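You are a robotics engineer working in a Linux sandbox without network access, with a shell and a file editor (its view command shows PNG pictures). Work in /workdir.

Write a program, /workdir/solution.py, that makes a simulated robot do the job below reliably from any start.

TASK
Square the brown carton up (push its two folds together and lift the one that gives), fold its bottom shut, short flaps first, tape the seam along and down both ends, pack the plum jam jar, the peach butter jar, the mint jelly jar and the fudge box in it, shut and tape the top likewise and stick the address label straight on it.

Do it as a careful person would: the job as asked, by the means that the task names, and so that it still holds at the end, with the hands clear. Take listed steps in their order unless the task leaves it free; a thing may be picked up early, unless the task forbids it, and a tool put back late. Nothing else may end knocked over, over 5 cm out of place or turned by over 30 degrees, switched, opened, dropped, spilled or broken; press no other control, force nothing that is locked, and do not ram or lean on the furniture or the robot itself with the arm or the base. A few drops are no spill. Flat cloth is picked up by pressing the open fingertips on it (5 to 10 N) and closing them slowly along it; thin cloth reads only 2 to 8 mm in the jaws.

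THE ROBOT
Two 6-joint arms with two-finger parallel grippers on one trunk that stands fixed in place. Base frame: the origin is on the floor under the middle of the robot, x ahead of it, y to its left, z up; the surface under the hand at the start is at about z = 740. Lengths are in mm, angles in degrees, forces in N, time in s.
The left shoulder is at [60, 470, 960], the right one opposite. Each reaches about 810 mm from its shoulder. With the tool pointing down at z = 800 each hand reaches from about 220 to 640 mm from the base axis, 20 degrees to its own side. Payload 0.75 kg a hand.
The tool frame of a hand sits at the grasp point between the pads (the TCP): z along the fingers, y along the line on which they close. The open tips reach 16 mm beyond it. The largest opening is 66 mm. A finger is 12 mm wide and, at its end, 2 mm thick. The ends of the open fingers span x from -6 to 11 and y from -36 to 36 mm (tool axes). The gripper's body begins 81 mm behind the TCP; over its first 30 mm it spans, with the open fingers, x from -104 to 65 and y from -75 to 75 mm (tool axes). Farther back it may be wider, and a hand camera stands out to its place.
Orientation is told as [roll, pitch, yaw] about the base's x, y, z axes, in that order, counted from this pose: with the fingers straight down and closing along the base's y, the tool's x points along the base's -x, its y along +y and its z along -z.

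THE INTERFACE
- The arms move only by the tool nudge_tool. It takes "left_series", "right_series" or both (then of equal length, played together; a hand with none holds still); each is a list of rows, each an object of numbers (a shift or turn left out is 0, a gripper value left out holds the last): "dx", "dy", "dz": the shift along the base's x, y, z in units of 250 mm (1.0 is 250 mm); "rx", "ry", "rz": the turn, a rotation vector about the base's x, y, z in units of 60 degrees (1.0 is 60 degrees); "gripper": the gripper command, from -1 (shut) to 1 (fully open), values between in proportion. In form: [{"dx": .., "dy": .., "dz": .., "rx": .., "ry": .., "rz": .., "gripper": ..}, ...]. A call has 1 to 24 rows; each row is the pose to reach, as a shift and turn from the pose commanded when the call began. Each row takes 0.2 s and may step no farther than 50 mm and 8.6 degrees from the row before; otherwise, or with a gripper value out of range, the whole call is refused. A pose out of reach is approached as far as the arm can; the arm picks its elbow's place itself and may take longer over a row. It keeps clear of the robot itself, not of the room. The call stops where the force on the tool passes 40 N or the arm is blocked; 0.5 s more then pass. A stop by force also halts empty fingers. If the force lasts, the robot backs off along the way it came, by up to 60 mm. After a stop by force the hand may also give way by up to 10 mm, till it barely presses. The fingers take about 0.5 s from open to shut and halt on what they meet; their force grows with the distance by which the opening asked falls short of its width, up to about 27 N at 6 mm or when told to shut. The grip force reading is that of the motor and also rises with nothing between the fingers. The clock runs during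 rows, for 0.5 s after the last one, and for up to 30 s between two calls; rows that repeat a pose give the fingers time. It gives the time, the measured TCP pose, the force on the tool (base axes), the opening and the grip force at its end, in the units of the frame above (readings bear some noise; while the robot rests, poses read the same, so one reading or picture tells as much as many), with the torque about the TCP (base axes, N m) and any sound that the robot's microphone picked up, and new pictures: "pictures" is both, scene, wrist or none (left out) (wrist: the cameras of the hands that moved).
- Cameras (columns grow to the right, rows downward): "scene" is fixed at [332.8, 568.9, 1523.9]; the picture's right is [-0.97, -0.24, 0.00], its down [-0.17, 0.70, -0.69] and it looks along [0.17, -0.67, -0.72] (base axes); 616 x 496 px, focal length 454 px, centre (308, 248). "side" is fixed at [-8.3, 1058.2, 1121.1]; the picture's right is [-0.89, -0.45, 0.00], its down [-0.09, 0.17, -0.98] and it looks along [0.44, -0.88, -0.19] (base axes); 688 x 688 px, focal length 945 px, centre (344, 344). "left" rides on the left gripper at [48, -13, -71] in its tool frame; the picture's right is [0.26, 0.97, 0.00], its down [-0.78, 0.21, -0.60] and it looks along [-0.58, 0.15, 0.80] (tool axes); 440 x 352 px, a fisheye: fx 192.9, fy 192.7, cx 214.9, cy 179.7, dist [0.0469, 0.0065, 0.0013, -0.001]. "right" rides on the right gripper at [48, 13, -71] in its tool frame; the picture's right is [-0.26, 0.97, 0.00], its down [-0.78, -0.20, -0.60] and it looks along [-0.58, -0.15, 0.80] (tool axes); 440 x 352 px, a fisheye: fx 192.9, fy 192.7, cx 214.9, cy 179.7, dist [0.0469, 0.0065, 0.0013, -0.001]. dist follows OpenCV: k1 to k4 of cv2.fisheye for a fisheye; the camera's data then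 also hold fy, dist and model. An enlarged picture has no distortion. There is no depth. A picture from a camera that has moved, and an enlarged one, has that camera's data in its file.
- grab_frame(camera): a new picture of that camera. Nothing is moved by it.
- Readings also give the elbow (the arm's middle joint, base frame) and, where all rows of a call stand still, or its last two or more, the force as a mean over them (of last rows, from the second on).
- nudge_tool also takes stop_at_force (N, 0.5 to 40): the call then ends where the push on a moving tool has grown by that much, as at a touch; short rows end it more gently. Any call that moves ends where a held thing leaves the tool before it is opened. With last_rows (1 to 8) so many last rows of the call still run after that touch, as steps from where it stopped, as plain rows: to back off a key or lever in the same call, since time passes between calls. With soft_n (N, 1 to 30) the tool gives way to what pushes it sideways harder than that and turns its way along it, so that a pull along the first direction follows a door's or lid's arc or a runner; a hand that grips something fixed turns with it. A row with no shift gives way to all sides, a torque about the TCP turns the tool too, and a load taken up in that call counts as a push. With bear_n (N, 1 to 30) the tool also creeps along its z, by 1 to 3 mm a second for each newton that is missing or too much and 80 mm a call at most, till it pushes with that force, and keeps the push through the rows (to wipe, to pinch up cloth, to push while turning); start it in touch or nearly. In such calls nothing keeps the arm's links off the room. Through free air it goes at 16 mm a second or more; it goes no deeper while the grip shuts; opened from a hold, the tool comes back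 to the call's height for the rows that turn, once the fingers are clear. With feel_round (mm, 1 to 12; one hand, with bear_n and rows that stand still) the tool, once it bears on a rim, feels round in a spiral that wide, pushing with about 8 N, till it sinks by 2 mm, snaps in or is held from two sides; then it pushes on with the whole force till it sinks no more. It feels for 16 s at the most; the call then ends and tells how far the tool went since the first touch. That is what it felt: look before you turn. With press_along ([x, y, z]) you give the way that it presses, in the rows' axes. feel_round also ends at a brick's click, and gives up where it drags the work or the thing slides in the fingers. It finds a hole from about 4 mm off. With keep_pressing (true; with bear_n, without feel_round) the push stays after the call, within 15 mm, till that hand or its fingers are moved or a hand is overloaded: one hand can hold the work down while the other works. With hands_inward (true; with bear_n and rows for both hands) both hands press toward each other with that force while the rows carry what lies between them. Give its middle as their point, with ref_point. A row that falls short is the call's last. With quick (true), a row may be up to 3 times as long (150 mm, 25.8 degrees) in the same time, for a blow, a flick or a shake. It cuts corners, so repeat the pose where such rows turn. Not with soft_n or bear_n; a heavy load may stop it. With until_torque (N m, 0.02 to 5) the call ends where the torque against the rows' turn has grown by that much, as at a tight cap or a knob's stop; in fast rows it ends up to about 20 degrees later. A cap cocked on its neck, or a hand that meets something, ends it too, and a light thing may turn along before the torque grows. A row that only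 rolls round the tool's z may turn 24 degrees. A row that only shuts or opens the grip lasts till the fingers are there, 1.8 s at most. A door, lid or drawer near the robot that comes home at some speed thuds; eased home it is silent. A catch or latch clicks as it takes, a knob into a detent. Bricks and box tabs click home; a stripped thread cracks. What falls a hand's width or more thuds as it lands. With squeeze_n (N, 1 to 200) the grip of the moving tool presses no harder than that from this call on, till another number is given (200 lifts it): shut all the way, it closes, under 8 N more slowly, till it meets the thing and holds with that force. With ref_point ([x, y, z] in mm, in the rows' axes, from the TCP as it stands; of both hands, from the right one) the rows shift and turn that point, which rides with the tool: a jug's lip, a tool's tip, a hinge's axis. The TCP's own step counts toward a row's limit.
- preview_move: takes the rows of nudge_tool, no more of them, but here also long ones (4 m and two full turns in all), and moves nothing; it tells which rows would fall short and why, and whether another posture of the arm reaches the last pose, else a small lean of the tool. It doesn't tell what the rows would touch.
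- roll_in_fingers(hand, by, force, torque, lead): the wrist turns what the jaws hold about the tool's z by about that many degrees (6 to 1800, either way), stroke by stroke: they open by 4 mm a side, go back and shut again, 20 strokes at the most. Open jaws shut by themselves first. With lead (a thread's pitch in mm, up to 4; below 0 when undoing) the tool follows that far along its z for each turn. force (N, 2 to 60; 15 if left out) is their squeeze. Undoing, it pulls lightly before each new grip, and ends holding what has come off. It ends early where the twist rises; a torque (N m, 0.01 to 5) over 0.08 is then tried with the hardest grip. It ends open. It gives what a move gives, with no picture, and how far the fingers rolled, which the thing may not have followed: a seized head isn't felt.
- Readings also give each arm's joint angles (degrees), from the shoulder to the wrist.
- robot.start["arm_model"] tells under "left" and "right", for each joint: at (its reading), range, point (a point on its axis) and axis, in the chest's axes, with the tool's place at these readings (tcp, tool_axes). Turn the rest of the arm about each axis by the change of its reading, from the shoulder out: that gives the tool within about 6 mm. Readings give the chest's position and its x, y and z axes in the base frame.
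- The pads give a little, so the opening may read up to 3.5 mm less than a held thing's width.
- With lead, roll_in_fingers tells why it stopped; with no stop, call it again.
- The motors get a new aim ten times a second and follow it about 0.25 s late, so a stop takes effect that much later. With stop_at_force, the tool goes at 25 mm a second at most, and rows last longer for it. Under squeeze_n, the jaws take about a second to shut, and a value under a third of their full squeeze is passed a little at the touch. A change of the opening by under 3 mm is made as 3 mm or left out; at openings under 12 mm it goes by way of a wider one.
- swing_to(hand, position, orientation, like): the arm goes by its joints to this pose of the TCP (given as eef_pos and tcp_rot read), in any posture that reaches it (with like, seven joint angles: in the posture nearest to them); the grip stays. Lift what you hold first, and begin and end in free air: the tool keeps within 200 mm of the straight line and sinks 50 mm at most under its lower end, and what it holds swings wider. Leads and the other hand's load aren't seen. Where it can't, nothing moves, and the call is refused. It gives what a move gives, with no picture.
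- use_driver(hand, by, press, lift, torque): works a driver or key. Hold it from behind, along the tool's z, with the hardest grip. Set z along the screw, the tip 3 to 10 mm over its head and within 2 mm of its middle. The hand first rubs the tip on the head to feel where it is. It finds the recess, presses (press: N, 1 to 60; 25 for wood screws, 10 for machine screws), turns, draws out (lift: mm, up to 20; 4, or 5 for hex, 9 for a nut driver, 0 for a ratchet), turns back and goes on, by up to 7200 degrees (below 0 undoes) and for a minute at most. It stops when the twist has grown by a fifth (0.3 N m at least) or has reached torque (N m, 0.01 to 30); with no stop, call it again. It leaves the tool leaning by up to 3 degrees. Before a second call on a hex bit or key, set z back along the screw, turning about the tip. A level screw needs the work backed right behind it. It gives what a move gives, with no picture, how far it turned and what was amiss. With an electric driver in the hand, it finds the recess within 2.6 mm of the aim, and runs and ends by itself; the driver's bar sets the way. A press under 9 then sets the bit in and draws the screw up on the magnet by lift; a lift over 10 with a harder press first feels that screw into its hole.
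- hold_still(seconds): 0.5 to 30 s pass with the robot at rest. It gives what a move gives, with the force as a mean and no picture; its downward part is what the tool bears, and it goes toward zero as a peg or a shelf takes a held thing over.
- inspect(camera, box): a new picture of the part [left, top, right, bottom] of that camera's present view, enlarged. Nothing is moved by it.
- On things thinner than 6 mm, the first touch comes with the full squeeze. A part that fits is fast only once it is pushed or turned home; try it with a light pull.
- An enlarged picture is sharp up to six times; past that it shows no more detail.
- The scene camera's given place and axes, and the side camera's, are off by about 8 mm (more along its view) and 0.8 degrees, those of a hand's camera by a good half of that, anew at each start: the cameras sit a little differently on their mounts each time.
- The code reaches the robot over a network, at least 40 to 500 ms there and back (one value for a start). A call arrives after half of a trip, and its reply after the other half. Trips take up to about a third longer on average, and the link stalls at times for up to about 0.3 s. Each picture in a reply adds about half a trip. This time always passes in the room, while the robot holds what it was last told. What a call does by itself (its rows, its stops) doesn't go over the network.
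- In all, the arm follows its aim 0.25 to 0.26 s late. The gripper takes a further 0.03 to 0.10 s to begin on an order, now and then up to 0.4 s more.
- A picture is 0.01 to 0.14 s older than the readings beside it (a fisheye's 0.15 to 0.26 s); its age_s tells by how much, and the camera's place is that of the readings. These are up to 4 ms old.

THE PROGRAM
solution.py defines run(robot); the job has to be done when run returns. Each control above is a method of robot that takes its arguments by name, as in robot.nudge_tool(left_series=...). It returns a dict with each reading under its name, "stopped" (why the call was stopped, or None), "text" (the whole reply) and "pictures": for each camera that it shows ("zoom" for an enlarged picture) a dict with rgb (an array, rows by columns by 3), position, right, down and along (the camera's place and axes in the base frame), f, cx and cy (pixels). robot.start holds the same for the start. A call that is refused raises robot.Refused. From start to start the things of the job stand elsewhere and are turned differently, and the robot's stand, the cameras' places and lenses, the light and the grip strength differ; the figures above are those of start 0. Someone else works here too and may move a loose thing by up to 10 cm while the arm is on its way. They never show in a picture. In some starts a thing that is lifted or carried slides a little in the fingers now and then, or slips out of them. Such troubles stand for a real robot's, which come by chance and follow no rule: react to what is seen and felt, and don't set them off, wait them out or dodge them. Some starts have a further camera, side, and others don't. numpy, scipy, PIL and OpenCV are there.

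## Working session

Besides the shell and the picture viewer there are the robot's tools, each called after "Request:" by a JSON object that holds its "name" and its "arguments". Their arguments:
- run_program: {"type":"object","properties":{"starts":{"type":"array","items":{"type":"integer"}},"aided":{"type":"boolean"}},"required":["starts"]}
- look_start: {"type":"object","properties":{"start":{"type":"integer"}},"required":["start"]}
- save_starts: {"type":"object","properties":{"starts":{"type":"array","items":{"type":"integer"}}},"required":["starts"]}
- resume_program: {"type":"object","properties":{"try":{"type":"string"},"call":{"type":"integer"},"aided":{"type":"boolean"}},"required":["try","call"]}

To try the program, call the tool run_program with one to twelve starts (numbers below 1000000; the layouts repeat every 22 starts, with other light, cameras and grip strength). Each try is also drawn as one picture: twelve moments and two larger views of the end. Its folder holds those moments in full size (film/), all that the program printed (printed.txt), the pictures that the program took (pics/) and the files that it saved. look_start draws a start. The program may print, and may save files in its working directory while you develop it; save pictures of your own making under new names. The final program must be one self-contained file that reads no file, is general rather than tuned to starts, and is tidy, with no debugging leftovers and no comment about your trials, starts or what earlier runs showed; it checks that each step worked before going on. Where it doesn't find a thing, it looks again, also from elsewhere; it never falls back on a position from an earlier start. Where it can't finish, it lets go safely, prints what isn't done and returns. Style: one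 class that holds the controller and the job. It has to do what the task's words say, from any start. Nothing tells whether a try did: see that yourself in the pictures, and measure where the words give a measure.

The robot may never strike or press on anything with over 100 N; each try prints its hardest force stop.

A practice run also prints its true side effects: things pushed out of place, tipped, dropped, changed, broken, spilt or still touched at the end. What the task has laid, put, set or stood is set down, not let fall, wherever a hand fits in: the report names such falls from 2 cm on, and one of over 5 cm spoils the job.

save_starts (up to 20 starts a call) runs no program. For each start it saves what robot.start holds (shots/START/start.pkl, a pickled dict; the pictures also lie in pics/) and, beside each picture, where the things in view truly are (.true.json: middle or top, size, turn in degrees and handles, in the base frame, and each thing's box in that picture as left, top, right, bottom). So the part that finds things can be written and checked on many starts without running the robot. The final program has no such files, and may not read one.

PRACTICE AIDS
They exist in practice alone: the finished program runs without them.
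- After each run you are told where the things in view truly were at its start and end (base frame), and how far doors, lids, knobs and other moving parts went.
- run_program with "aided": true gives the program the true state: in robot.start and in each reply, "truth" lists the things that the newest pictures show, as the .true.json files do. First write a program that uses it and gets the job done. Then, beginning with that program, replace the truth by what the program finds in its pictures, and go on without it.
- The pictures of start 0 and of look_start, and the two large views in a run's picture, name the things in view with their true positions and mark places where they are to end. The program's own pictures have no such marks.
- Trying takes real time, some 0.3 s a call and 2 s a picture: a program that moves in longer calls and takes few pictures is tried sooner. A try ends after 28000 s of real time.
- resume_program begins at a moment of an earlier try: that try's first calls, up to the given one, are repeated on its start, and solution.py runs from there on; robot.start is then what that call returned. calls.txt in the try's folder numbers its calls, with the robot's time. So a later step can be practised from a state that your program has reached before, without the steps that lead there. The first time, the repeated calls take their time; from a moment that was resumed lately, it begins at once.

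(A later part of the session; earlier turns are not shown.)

Request:
{"name": "resume_program", "arguments": {"try": "070_start2", "call": 258, "aided": true}}

```text
start 2: the program ran to its end; ended at 465 s after 70 calls; force stops 0; side effects: none; picture: runs/072_start2/film.png
truly, at the start (base frame, mm): brown carton middle [465.0, 82.0, 742.0], turned -90.0 degrees; plum jam jar middle [665.0, 209.0, 773.0], turned -21.0 degrees; brown carton inside top [423.0, 82.0, 816.0], turned -90.0 degrees; peach butter jar middle [664.0, 446.0, 773.0], turned -117.0 degrees; mint jelly jar middle [583.0, -393.0, 773.0], turned -55.0 degrees; fudge box middle [712.0, -365.0, 760.0], turned 94.0 degrees; address label middle [415.0, 380.0, 815.0], turned -90.0 degrees; brown carton left bottom flap middle [384.0, 110.0, 748.0], turned to 0.0 degrees (shut 90.0, open 0.0); label feeder middle [441.0, 380.0, 777.0], turned -90.0 degrees; brown carton left wall middle [465.0, 110.0, 748.0], turned to 2.0 degrees (shut 90.0, open 0.0); brown carton front bottom flap middle [380.0, 82.0, 742.0], turned to 0.0 degrees (shut 90.0, open 0.0); brown carton left top flap middle [546.0, 110.0, 748.0], turned to 0.0 degrees (shut 90.0, open 0.0); brown carton front top flap middle [550.0, 82.0, 742.0], turned to 0.0 degrees (shut 90.0, open 0.0); brown carton back bottom flap middle [380.0, -62.0, 751.0], turned to 0.0 degrees (shut 90.0, open 0.0); brown carton back wall middle [465.0, -62.0, 751.0], turned to 178.0 degrees (shut 90.0, open 0.0); brown carton right bottom flap middle [384.0, -90.0, 744.0], turned to -0.0 degrees (shut 90.0, open 0.0)
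truly, at the end (base frame, mm): brown carton middle [414.0, -87.0, 861.0], turned -16.0 degrees; plum jam jar middle [665.0, 209.0, 773.0], turned -21.0 degrees; brown carton inside top [434.0, -16.0, 904.0], turned -16.0 degrees; peach butter jar middle [664.0, 446.0, 773.0], turned -117.0 degrees; mint jelly jar middle [583.0, -393.0, 773.0], turned -55.0 degrees; fudge box middle [712.0, -365.0, 760.0], turned 94.0 degrees; address label middle [415.0, 380.0, 815.0], turned -90.0 degrees; brown carton back wall middle [458.0, 55.0, 861.0], turned to 91.8 degrees (shut 90.0, open 0.0); brown carton back bottom flap middle [448.0, 19.0, 910.0], turned to 90.1 degrees (shut 90.0, open 0.0); brown carton front bottom flap middle [424.0, -52.0, 909.0], turned to 90.2 degrees (shut 90.0, open 0.0); brown carton back top flap middle [458.0, 54.0, 776.0], turned to 0.7 degrees (shut 90.0, open 0.0); brown carton front top flap middle [414.0, -87.0, 776.0], turned to 0.5 degrees (shut 90.0, open 0.0); brown carton right bottom flap middle [499.0, -33.0, 906.0], turned to 89.9 degrees (shut 90.0, open 0.0); brown carton left bottom flap middle [373.0, 0.0, 906.0], turned to 89.9 degrees (shut 90.0, open 0.0); brown carton left wall middle [338.0, 11.0, 861.0], turned to 88.2 degrees (shut 90.0, open 0.0); brown carton right wall middle [534.0, -44.0, 861.0], turned to 88.2 degrees (shut 90.0, open 0.0)
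truly, parts that move: brown carton left bottom flap turns from 90 (shut) to 0 (open) degrees: 0 at the start, 0 to 90 on the way, 89.9 at the end; brown carton left wall turns from 90 (shut) to 0 (open) degrees: 2 at the start, 2 to 88.2 on the way, 88.2 at the end; brown carton front bottom flap turns from 90 (shut) to 0 (open) degrees: 0 at the start, 0 to 90.3 on the way, 90.2 at the end; brown carton left top flap turns from 90 (shut) to 0 (open) degrees: 0 at the start, -0.1 to 0 on the way, -0.1 at the end; brown carton front top flap turns from 90 (shut) to 0 (open) degrees: 0 at the start, 0 to 0.9 on the way, 0.5 at the end; brown carton back bottom flap turns from 90 (shut) to 0 (open) degrees: 0 at the start, 0 to 90.1 on the way, 90.1 at the end; brown carton back wall turns from 90 (shut) to 0 (open) degrees: 178 at the start, 91.8 to 178 on the way, 91.8 at the end; brown carton right bottom flap turns from 90 (shut) to 0 (open) degrees: -0 at the start, -0 to 90 on the way, 89.9 at the end
```

```bash
cd /workdir && cut -c1-200 runs/072*/log.txt
```

```text
45 180 74 rise [26.8 29. ] carton 2 span 166 [ 1. 9. -3.] [ -2. -10. -3.]
45 180 68 rise [27.3 28.3] carton 2 span 166 [ 2. 14. -3.] [ -3. -13. -3.]
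38 180 70 rise [26.1 28.8] carton 2 span 164 [ 1. 12. -3.] [ -3. -12. -2.]
30 180 70 rise [24.8 30.4] carton 2 span 163 [ 1. 10. -2.] [ -3. -11. -3.]
20 180 68 rise [26.5 29.1] carton 2 span 161 [ 8. 11. -2.] [ 0. -12. -4.]
45 0 66 rise [26.2 27.4] carton 1 span 157 [ 2. 12. -3.] [ -4. -12. -2.]
35 0 66 rise [24.9 28. ] carton 2 span 156 [ 2. 13. -2.] [ -3. -14. -3.]
25 0 66 rise [28.9 29.2] carton 1 span 155 [ 8. 10. -2.] [ -4. -13. -3.]
55 0 66 rise [25.5 28.3] carton 2 span 158 [ 2. 10. -2.] [ -3. -11. -3.]
```

```bash
cd /workdir && ls && ls src exp tools && wc -l src/*
```

```text
data
exp
lg
lib.py
mk
old
pics
pv
runs
shots
solution.py
src
start0
tools
view
exp:
cal.py
common.py
dev.py
e1.py
e10.py
e11.py
e12.py
e13.py
e14.py
e15.py
e16.py
e17.py
e18.py
e19.py
e2.py
e20.py
e21.py
e22.py
e23.py
e24.py
e25.py
e26.py
e27.py
e28.py
e29.py
e3.py
e30.py
e4.py
e5.py
e6.py
e7.py
e8.py
e9.py
play.py
s1.py
s2.py
tour.py

src:
a_geometry.py
b_control.py
c_calibrate.py
d_see.py
j_find.py
k_open.py
m_pack.py
n_shut.py
o_tape.py
p_label.py
x_job.py

tools:
campose.py
data.py
design.py
dry.py
env.py
fitcal.py
mont.py
rect.py
sub.py
summ.py
summ2.py
tcal.py
  236 src/a_geometry.py
  188 src/b_control.py
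   86 src/c_calibrate.py
   90 src/d_see.py
   21 src/j_find.py
  196 src/k_open.py
  154 src/m_pack.py
  127 src/n_shut.py
   98 src/o_tape.py
   54 src/p_label.py
   38 src/x_job.py
 1288 total
```

```bash
cd /workdir && cat src/a_geometry.py src/b_control.py
```

```text
"""Builds a flat carton up, packs it, tapes it shut and labels it.

Lengths are in mm and angles in degrees. A pose is a pair (position, rotation matrix) in the
base frame; a waypoint may add the opening of the jaws as a third item.
"""
import itertools
import math

import cv2
import numpy as np
from scipy.optimize import least_squares
from scipy.spatial.transform import Rotation


def vec(*values):
    return np.array(values, float)


X, Y, Z = np.eye(3)
DOWN = np.diag([-1., 1., -1.])
SIGN = {'left': 1, 'right': -1}
SIDE = {k: side for side, k in SIGN.items()}
SHOULDER = {'left': vec(60, 470, 960), 'right': vec(60, -470, 960)}
UPPER_ARM, FOREARM, HAND, FINGERTIP = 305.9, 300., 199.7, 16.
JOINT_LOW = vec(-175, -104, 2, -175, -105, -175)
JOINT_HIGH = vec(175, 70, 178, 175, 126, 175)
# Friction and sag leave each joint within this band round its command, before any load.
PLAY_LOW = vec(-.12, -.3, -.05, -.2, 0, -.17)
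PLAY_HIGH = vec(.15, .75, .75, .2, .3, .15)
TABLE = 740.
PLATFORM = 185, 835  # front edge and top of the robot's own stand


def unit(v):
    v = np.asarray(v, float)
    return v / np.linalg.norm(v, axis=-1, keepdims=True)


def cos_sin(angle):
    return math.cos(math.radians(angle)), math.sin(math.radians(angle))


def bearing(v):
    return math.degrees(math.atan2(v[1], v[0]))


def wrap(angle, period=360):
    return (angle + period / 2) % period - period / 2


def rx(angle):
    c, s = cos_sin(angle)
    return np.array([[1, 0, 0], [0, c, -s], [0, s, c]])


def ry(angle):
    c, s = cos_sin(angle)
    return np.array([[c, 0, s], [0, 1, 0], [-s, 0, c]])


def rz(angle):
    c, s = cos_sin(angle)
    return np.array([[c, -s, 0], [s, c, 0], [0, 0, 1]])


def from_rotvec(v):
    return Rotation.from_rotvec(v, degrees=True).as_matrix()


def to_rotvec(rot):
    return Rotation.from_matrix(rot).as_rotvec(degrees=True)


def blend(a, b, t):
    return a[0] + (b[0] - a[0]) * t, from_rotvec(to_rotvec(b[1] @ a[1].T) * t) @ a[1]


def apart(a, b):
    """Distance and angle between two poses."""
    return np.linalg.norm(a[0] - b[0]), np.linalg.norm(to_rotvec(a[1] @ b[1].T))


def hand(heading, pitch=90, roll=0):
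    """Fingers pointing along `heading`, `pitch` below level, rolled about their own axis.

    Unrolled, the jaws close on a level line and the camera hangs on the near, lower side.
    """
    return rz(heading) @ ry(pitch - 90) @ DOWN @ rz(roll)


def tips_at(point, rot, *opening):
    return (point - rot[:, 2] * FINGERTIP, rot) + opening


def forward(side, q):
    k = -SIGN[side]
    waist = rz(k * q[0])
    elbow = SHOULDER[side] + waist @ ry(q[1] - 78.79) @ X * UPPER_ARM
    forearm = waist @ ry(q[1] + q[2] - 90)
    end = forearm @ rx(k * q[3]) @ ry(q[4]) @ rx(k * q[5])
    rot = np.c_[-end[:, 2], end[:, 1], end[:, 0]]
    return elbow + forearm[:, 0] * FOREARM + rot[:, 2] * HAND, rot


def inverse(side, point, rot):
    """Joint angles for both postures of the wrist; a wrist out of reach is drawn in."""
    k = -SIGN[side]
    wrist = point - rot[:, 2] * HAND - SHOULDER[side]
    d = min(np.linalg.norm(wrist), UPPER_ARM + FOREARM - 1)
    rise = math.degrees(math.atan2(wrist[2], math.hypot(wrist[0], wrist[1])))
    up = math.degrees(math.acos((UPPER_ARM**2 + d * d - FOREARM**2) / (2 * UPPER_ARM * d)))
    down = math.degrees(math.acos((FOREARM**2 + d * d - UPPER_ARM**2) / (2 * FOREARM * d)))
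    arm = [k * bearing(wrist), 78.79 - rise - up, 11.21 + up + down]
    m = (rz(bearing(wrist)) @ ry(down - rise)).T @ np.c_[rot[:, 2], rot[:, 1], -rot[:, 0]]
    bend = math.degrees(math.acos(np.clip(m[0, 0], -1, 1)))
    first, last = bearing((-m[2, 0], m[1, 0])), bearing((m[0, 2], m[0, 1]))
    return [vec(*arm, k * first, bend, k * last),
            vec(*arm, k * wrap(first + 180), -bend, k * wrap(last + 180))]


def joint_room(q):
    return min((q - JOINT_LOW).min(), (JOINT_HIGH - q).min())


def reach(side, point, rot):
    return np.linalg.norm(point - rot[:, 2] * HAND - SHOULDER[side])


def shoulder_load(q, payload):
    """Torque in N m that the arm and a payload in kg put on the shoulder."""
    upper, fore = UPPER_ARM * cos_sin(q[1] - 78.79)[0], FOREARM * cos_sin(q[1] + q[2] - 90)[0]
    tool = (ry(q[1] + q[2] - 90) @ rx(q[3]) @ ry(q[4]))[0, 0]
    return (2.29 * upper + 1.42 * fore + 100 * tool + payload * (upper + fore + HAND * tool)) / 102


def within_reach(side, pose):
    """The pose, with the hand leant toward its shoulder as far as the arm needs."""
    point, rot = pose[:2]
    for _ in range(30):
        if reach(side, point, rot) < 590:
            break
        rot = from_rotvec(2 * unit(np.cross(rot[:, 2], point - SHOULDER[side]))) @ rot
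    return (point, rot) + pose[2:]


def hand_outline(side, pose, opening):
    """Points on fingers, rail, cameras and wrist, for keeping the hand off things."""
    half = [(x * k, opening / 2 + y, z) for k in (1, -1)
            for x, y, z in ((6, 2, 16), (15, 13, -12), (24, 24, -40), (22, 24, -72))]
    half += [(x * k, y, z) for k in (1, -1) for x, y, z in (
        (15, 75, -80), (23, 40, -80), (30, 0, -80), (15, 75, -102), (30, 30, -140), (35, 35, -200))]
    half += [(-100, 21, -92), (-110, 21, -118), (-80, 21, -102), (-50, 21, -112)]
    lens = [(x, y - 13 * SIGN[side], z) for y in (-15, 15) for x, z in ((65, -74), (44, -60))]
    return pose[0] + np.r_[half, np.array(half) * (1, -1, 1), lens] @ pose[1].T


def outside(points, x, y, half_x, half_y, rounding):
    """How far points lie outside a rounded rectangle, seen from above."""
    out = np.abs(points[..., :2] - (x, y)) - (half_x, half_y)
    return np.linalg.norm(np.maximum(out, 0), axis=-1) + np.minimum(out.max(-1), 0) - rounding


def level_grid(centre, half_x, half_y, step):
    x, y = (np.arange(-(half // step), half // step + 1) * step for half in (half_x, half_y))
    return np.stack(np.meshgrid(x, y, [0], indexing='ij'), -1)[:, :, 0] + centre


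def block_distance(points, blocks, centre, yaw):
    """Least distance from points to a thing made of rounded blocks; below 0 inside it."""
    local = (points - (*centre[:2], TABLE)) @ rz(yaw)
    least = math.inf
    for *shape, height in blocks:
        least = min(least, np.maximum(outside(local, *shape), local[:, 2] - height).min())
    return least


def rectangle(half_x, half_y, z=0):
    """Points all round a level rectangle."""
    t = np.linspace(-1, 1, 12, endpoint=False)
    ring = np.r_[np.c_[t, t * 0 + 1], np.c_[t * 0 + 1, -t]]
    return np.c_[np.r_[ring, -ring] * (half_x, half_y), np.full(48, z)]


def on_flap(hinge, angle, radius, out=0):
    """Distance from the carton's middle, and height, of a point on the outer face of a flap."""
    c, s = cos_sin(angle)
    return hinge - radius * s + (2 + out) * c, radius * c + (2 + out) * s


CARTON, GUN, FEEDER, FUDGE = 'brown carton', 'tape gun', 'label feeder', 'fudge box'
LABEL = 'address label'
JARS = 'plum jam jar', 'peach butter jar', 'mint jelly jar'
ITEMS = *JARS, FUDGE
# Each thing as rounded blocks: x and y of the middle, half length, half width, rounding, height.
BLOCKS = {'flat': [(0, 0, 122, 174, 0, 12)], 'tube': [(0, -15, 122, 118, 0, 152)],
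          'standing': [(0, 0, 103, 76, 0, 245)], 'inverted': [(0, 0, 103, 76, 0, 174)],
          'open': [(0, 0, 103, 76, 0, 174)], 'shut': [(0, 0, 103, 76, 0, 103)],
          GUN: [(33, 7, 0, 0, 54, 58), (-90, -16, 68, 14, 0, 48), (60, -30, 94, 32, 0, 58)],
          FEEDER: [(0, 0, 60, 59, 0, 76)], LABEL: [(0, 0, 38, 57, 0, 76)],
          FUDGE: [(0, 0, 40, 22.5, 0, 40)], **{jar: [(0, 0, 0, 0, 26, 66)] for jar in JARS}}
# Tints against the table: warmth (red over blue), redness and brightness, as logarithms.
BROWN, ORANGE, RED, GOLD = (.45, 0, 0), (.9, 0, -.25), (.85, .8, -.35), (.45, 0, .1)
WHITE, CREAM, SLATE, SHADE = (-.08, 0, .45), (.08, 0, .4), (-.1, 0, -.35), (.45, 0, -.5)
# How each thing looks from above: layers of (height, [rounded rectangle and its tint]).
PATTERNS = {
    CARTON: [(749, [(0, 0, 122, 174, 0, BROWN), (86, 27, 36, 2.5, 0, SHADE),
                    (-86, 27, 36, 2.5, 0, SHADE)])],
    GUN: [(795, [(33, 7, 0, 0, 53, ORANGE), (33, 7, 0, 0, 36, RED)]),
          (775, [(-92, -17, 65, 13, 0, RED)])],
    LABEL: [(815, [(0, 26, 52, 52, 0, SLATE), (0, 0, 38, 57, 0, WHITE), (0, -14, 33, 6.5, 0, RED)])],
    FUDGE: [(780, [(0, 0, 40, 22.5, 0, RED), (0, 0, 40, 15.5, 0, CREAM)])],
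    **{jar: [(806, [(0, 0, 0, 0, 25, GOLD), (0, 0, 0, 0, 17, WHITE)])] for jar in JARS}}
WIDTHS = {FUDGE: 45, **{jar: 52 for jar in JARS}}
HALF_LENGTH, HALF_WIDTH, HALF_FLAT = 101.5, 74.5, 174.
PACK_PITCH = 62
HOLDING = hand(-75, 38, 180)
# The gun's frame: from the handle's middle toward the roller, toward the roll, and across.
GUN_CENTRE, ROLLER = vec(94.3, 17.2, 0), vec(234, -35, 0)
GUN_GRIP = vec(52, 0, -1), hand(180)
# Joint angles from which a hand's camera sees the table, with every joint well exercised.
TOUR = np.array([
    (50, -15, 125, -45, 40, -115), (75, 25, 75, -65, 100, -120), (45, 15, 70, -15, 45, -160),
    (25, -15, 130, 60, 20, -160), (50, -25, 140, -45, 20, -40), (60, -20, 155, -130, 55, -15),
    (60, 25, 65, -30, 90, -15), (35, 0, 80, -10, 80, 35), (55, 35, 35, -15, 100, 50),
    (25, 35, 40, 50, 95, 40), (-5, 20, 60, 30, 110, -20), (-35, -35, 150, 85, 80, 40),
    (0, -15, 105, 0, 70, 0)], float)


class Unfinished(Exception):
    """A step could not be done."""


class Bumped(Unfinished):
    """A hand met something that stopped it."""


class CartonPacker:
    """Controls both arms and does the job with them."""

    def __init__(self, robot):
        self.robot = robot
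        self.reply = robot.start
        # Per arm: 6 joint offsets, 3 shoulder shifts, 3 camera shifts, 3 camera turns.
        self.errors = {side: np.zeros(15) for side in SIGN}
        self.payload = {side: 0. for side in SIGN}
        self.restart_from_readings()
        self.things = {}
        self.table_tint = {side: np.zeros(3) for side in SIGN}
        self.shape, self.skew = 'flat', 0.
        self.flat_place = self.swept = self.gun_home = self.gun_grip = None

    # ------------------------------------------------------------------ arms

    def joints(self, side):
        return np.delete(vec(*self.reply[side + '_joint angles']), 2)

    def true_pose(self, side, q):
        point, rot = forward(side, q + self.errors[side][:6])
        return point + self.errors[side][6:9], rot

    def pose(self, side):
        return self.true_pose(side, self.joints(side))

    def goal(self, side):
        return self.true_pose(side, self.aim[side])

    def opening(self, side):
        return self.reply[side + '_opening']

    def force(self, side):
        return vec(*self.reply[side + '_contact_force'])

    def torque(self, side):
        return vec(*self.reply[side + '_wrist_torque'])

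    def postures(self, side, pose):
        error = self.errors[side]
        return [q - error[:6] for q in inverse(side, pose[0] - error[6:9], pose[1])]

    def nearest(self, side, pose, q):
        return min(self.postures(side, pose), key=lambda other: np.abs(other - q).sum())

    def play_band(self, side, q):
        load = shoulder_load(q, self.payload[side]) * vec(0, 1, 0, 0, 0, 0)
        return PLAY_LOW + .08 * load, PLAY_HIGH + .2 * load

    def command(self, side, q, play):
        return forward(side, q - play - self.trim[side])

    def plan_rows(self, paths, speed, turn):
        """Cuts straight paths into rows of (joints, play, command, opening) for each hand."""
        state = {s: (self.aim[s], self.play[s], self.command(s, self.aim[s], self.play[s]))
                 for s in paths}
        begin = {s: self.goal(s) for s in paths}
        rows = []
        for waypoints in zip(*paths.values()):
            ends = dict(zip(paths, waypoints))
            spans = [apart(ends[s], begin[s]) for s in paths]
            count = math.ceil(max(max(d / speed, a / turn) for d, a in spans) * 5 - .01) or 1
            for i in range(1, count + 1):
                after = {}
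                for s in paths:
                    q = self.nearest(s, blend(begin[s], ends[s], i / count), state[s][0])
                    play = np.clip(state[s][1] - 15 * (q - state[s][0]), *self.play_band(s, q))
                    after[s] = q, play, self.command(s, q, play)
                spans = [apart(after[s][2], state[s][2]) for s in paths]
                parts = math.ceil(max(max(d / 48, a / 8.2) for d, a in spans)) or 1
                for j in range(1, parts + 1):
                    rows.append({s: (*after[s][:2], blend(state[s][2], after[s][2], j / parts),
                                     ends[s][2:]) for s in paths})
                state = after
            begin = ends
        return rows

    def move(self, speed=150., turn=35., hold=0, options=None, **paths):
        """Moves one hand or both through waypoints; False if the robot stopped on the way."""
        rows = self.plan_rows(paths, speed, turn)
        rows += rows[-1:] * hold
        for first in range(0, len(rows), 24):
            chunk, series = rows[first:first + 24], {}
            for s in paths:
                origin, axes = self.command(s, self.aim[s], self.play[s])
                series[s + '_series'] = []
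                for _, _, (point, rot), opening in (row[s] for row in chunk):
                    values = np.r_[(point - origin) / 250, to_rotvec(rot @ axes.T) / 60,
                                   np.clip(np.divide(opening, 33) - 1, -1, 1)]
                    names = 'dx', 'dy', 'dz', 'rx', 'ry', 'rz', 'gripper'
                    series[s + '_series'].append(dict(zip(names, values.tolist())))
            self.reply = self.robot.nudge_tool(**series, **(options or {}))
            if self.was_stopped():
                return False
            for s in paths:
                self.aim[s], self.play[s] = chunk[-1][s][:2]
        return True

    def was_stopped(self):
        reason = self.reply['stopped']
        if reason:
            self.restart_from_readings()
            if 'left the tool' not in reason:
                raise Bumped(reason)
        return bool(reason)

    def restart_from_readings(self):
        """At the start, and after a stop, the robot holds its hands where they stand."""
        self.aim = {side: self.joints(side) for side in SIGN}
        self.play = {side: sum(self.play_band(side, self.aim[side])) / 2 for side in SIGN}
        self.trim = {side: np.zeros(6) for side in SIGN}

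    def go(self, side, *waypoints, **how):
        return self.move(**{side: waypoints}, **how)

    def both(self, path, **how):
        """Moves both hands; `path` gives the waypoints for 1 (left) and -1 (right)."""
        return self.move(**{side: path(k) for side, k in SIGN.items()}, **how)

    def shifted(self, side, shift, *opening):
        point, rot = self.goal(side)
        return (point + shift, rot) + opening

    def shift(self, side, shift, *opening, **how):
        return self.go(side, self.shifted(side, shift, *opening), **how)

    def grip(self, side, opening, **options):
        return self.go(side, self.shifted(side, 0, opening), hold=2, options=options)

    def retrim(self, side, trim):
        self.aim[side] = self.aim[side] + trim - self.trim[side]
        self.trim[side] = trim

    def settle(self, *sides, within=1.5):
        """In free air: takes out what the soft joints have left of a move. False if blocked."""
        goals, trims = {s: self.goal(s) for s in sides}, dict(self.trim)
        misses = dict.fromkeys(sides, math.inf)
        for attempt in range(3):
            before, misses = misses, {s: apart(self.pose(s), goals[s])[0] for s in sides}
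            blocked = [s for s in sides if misses[s] > max(5, .85 * before[s])]
            off = blocked or [s for s in sides if misses[s] > within and attempt < 2]
            if not off:
                break
            for s in off:
                self.retrim(s, trims[s] if blocked else self.trim[s] + self.joints(s) - self.aim[s])
            if not self.move(**{s: [goals[s]] for s in off}) or blocked:
                self.trace('! blocked', off)
                return False
        return True

    def tips(self, side):
        point, rot = self.pose(side)
        return point + rot[:, 2] * FINGERTIP

    def lower(self, side, height, **how):
        """Goes on down until the hand, as measured, is at this height."""
        return self.shift(side, Z * (height - self.pose(side)[0][2]), speed=40, **how)

    def swing_joints(self, side, q):
        point, rot = forward(side, q)
        angles = Rotation.from_matrix(rot @ DOWN).as_euler('xyz', degrees=True)
        self.reply = self.robot.swing_to(hand=side, position=point.tolist(),
                                         orientation=angles.tolist(),
                                         like=np.insert(q, 2, 0).tolist())
        if self.was_stopped():
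            return False
        self.aim[side] = self.joints(side)
        self.play[side] = np.clip(self.aim[side] - q, *self.play_band(side, q))
        self.trim[side] = self.aim[side] - q - self.play[side]
        return True

    def ease(self, side, q, poses):
        """How far the joints keep from their limits, and the wrist from straight, along a path."""
        least = math.inf
        for a, b in zip(poses, poses[1:]):
            for t in np.linspace(0, 1, 7):
                q = min((q + wrap(other - q) for other in self.postures(side, blend(a, b, t))),
                        key=lambda other: np.abs(other - q).sum())
                least = min(least, joint_room(q), 3 * abs(q[4]))
        return least

    def swing(self, side, pose, *then):
        """Goes to a pose through free air, in the posture that suits the poses that follow."""
        first, second = self.postures(side, pose)
        if then and self.ease(side, first, (pose, *then)) < min(15, self.ease(side, second, (pose, *then))):
            first = second
        return self.swing_joints(side, first)
```

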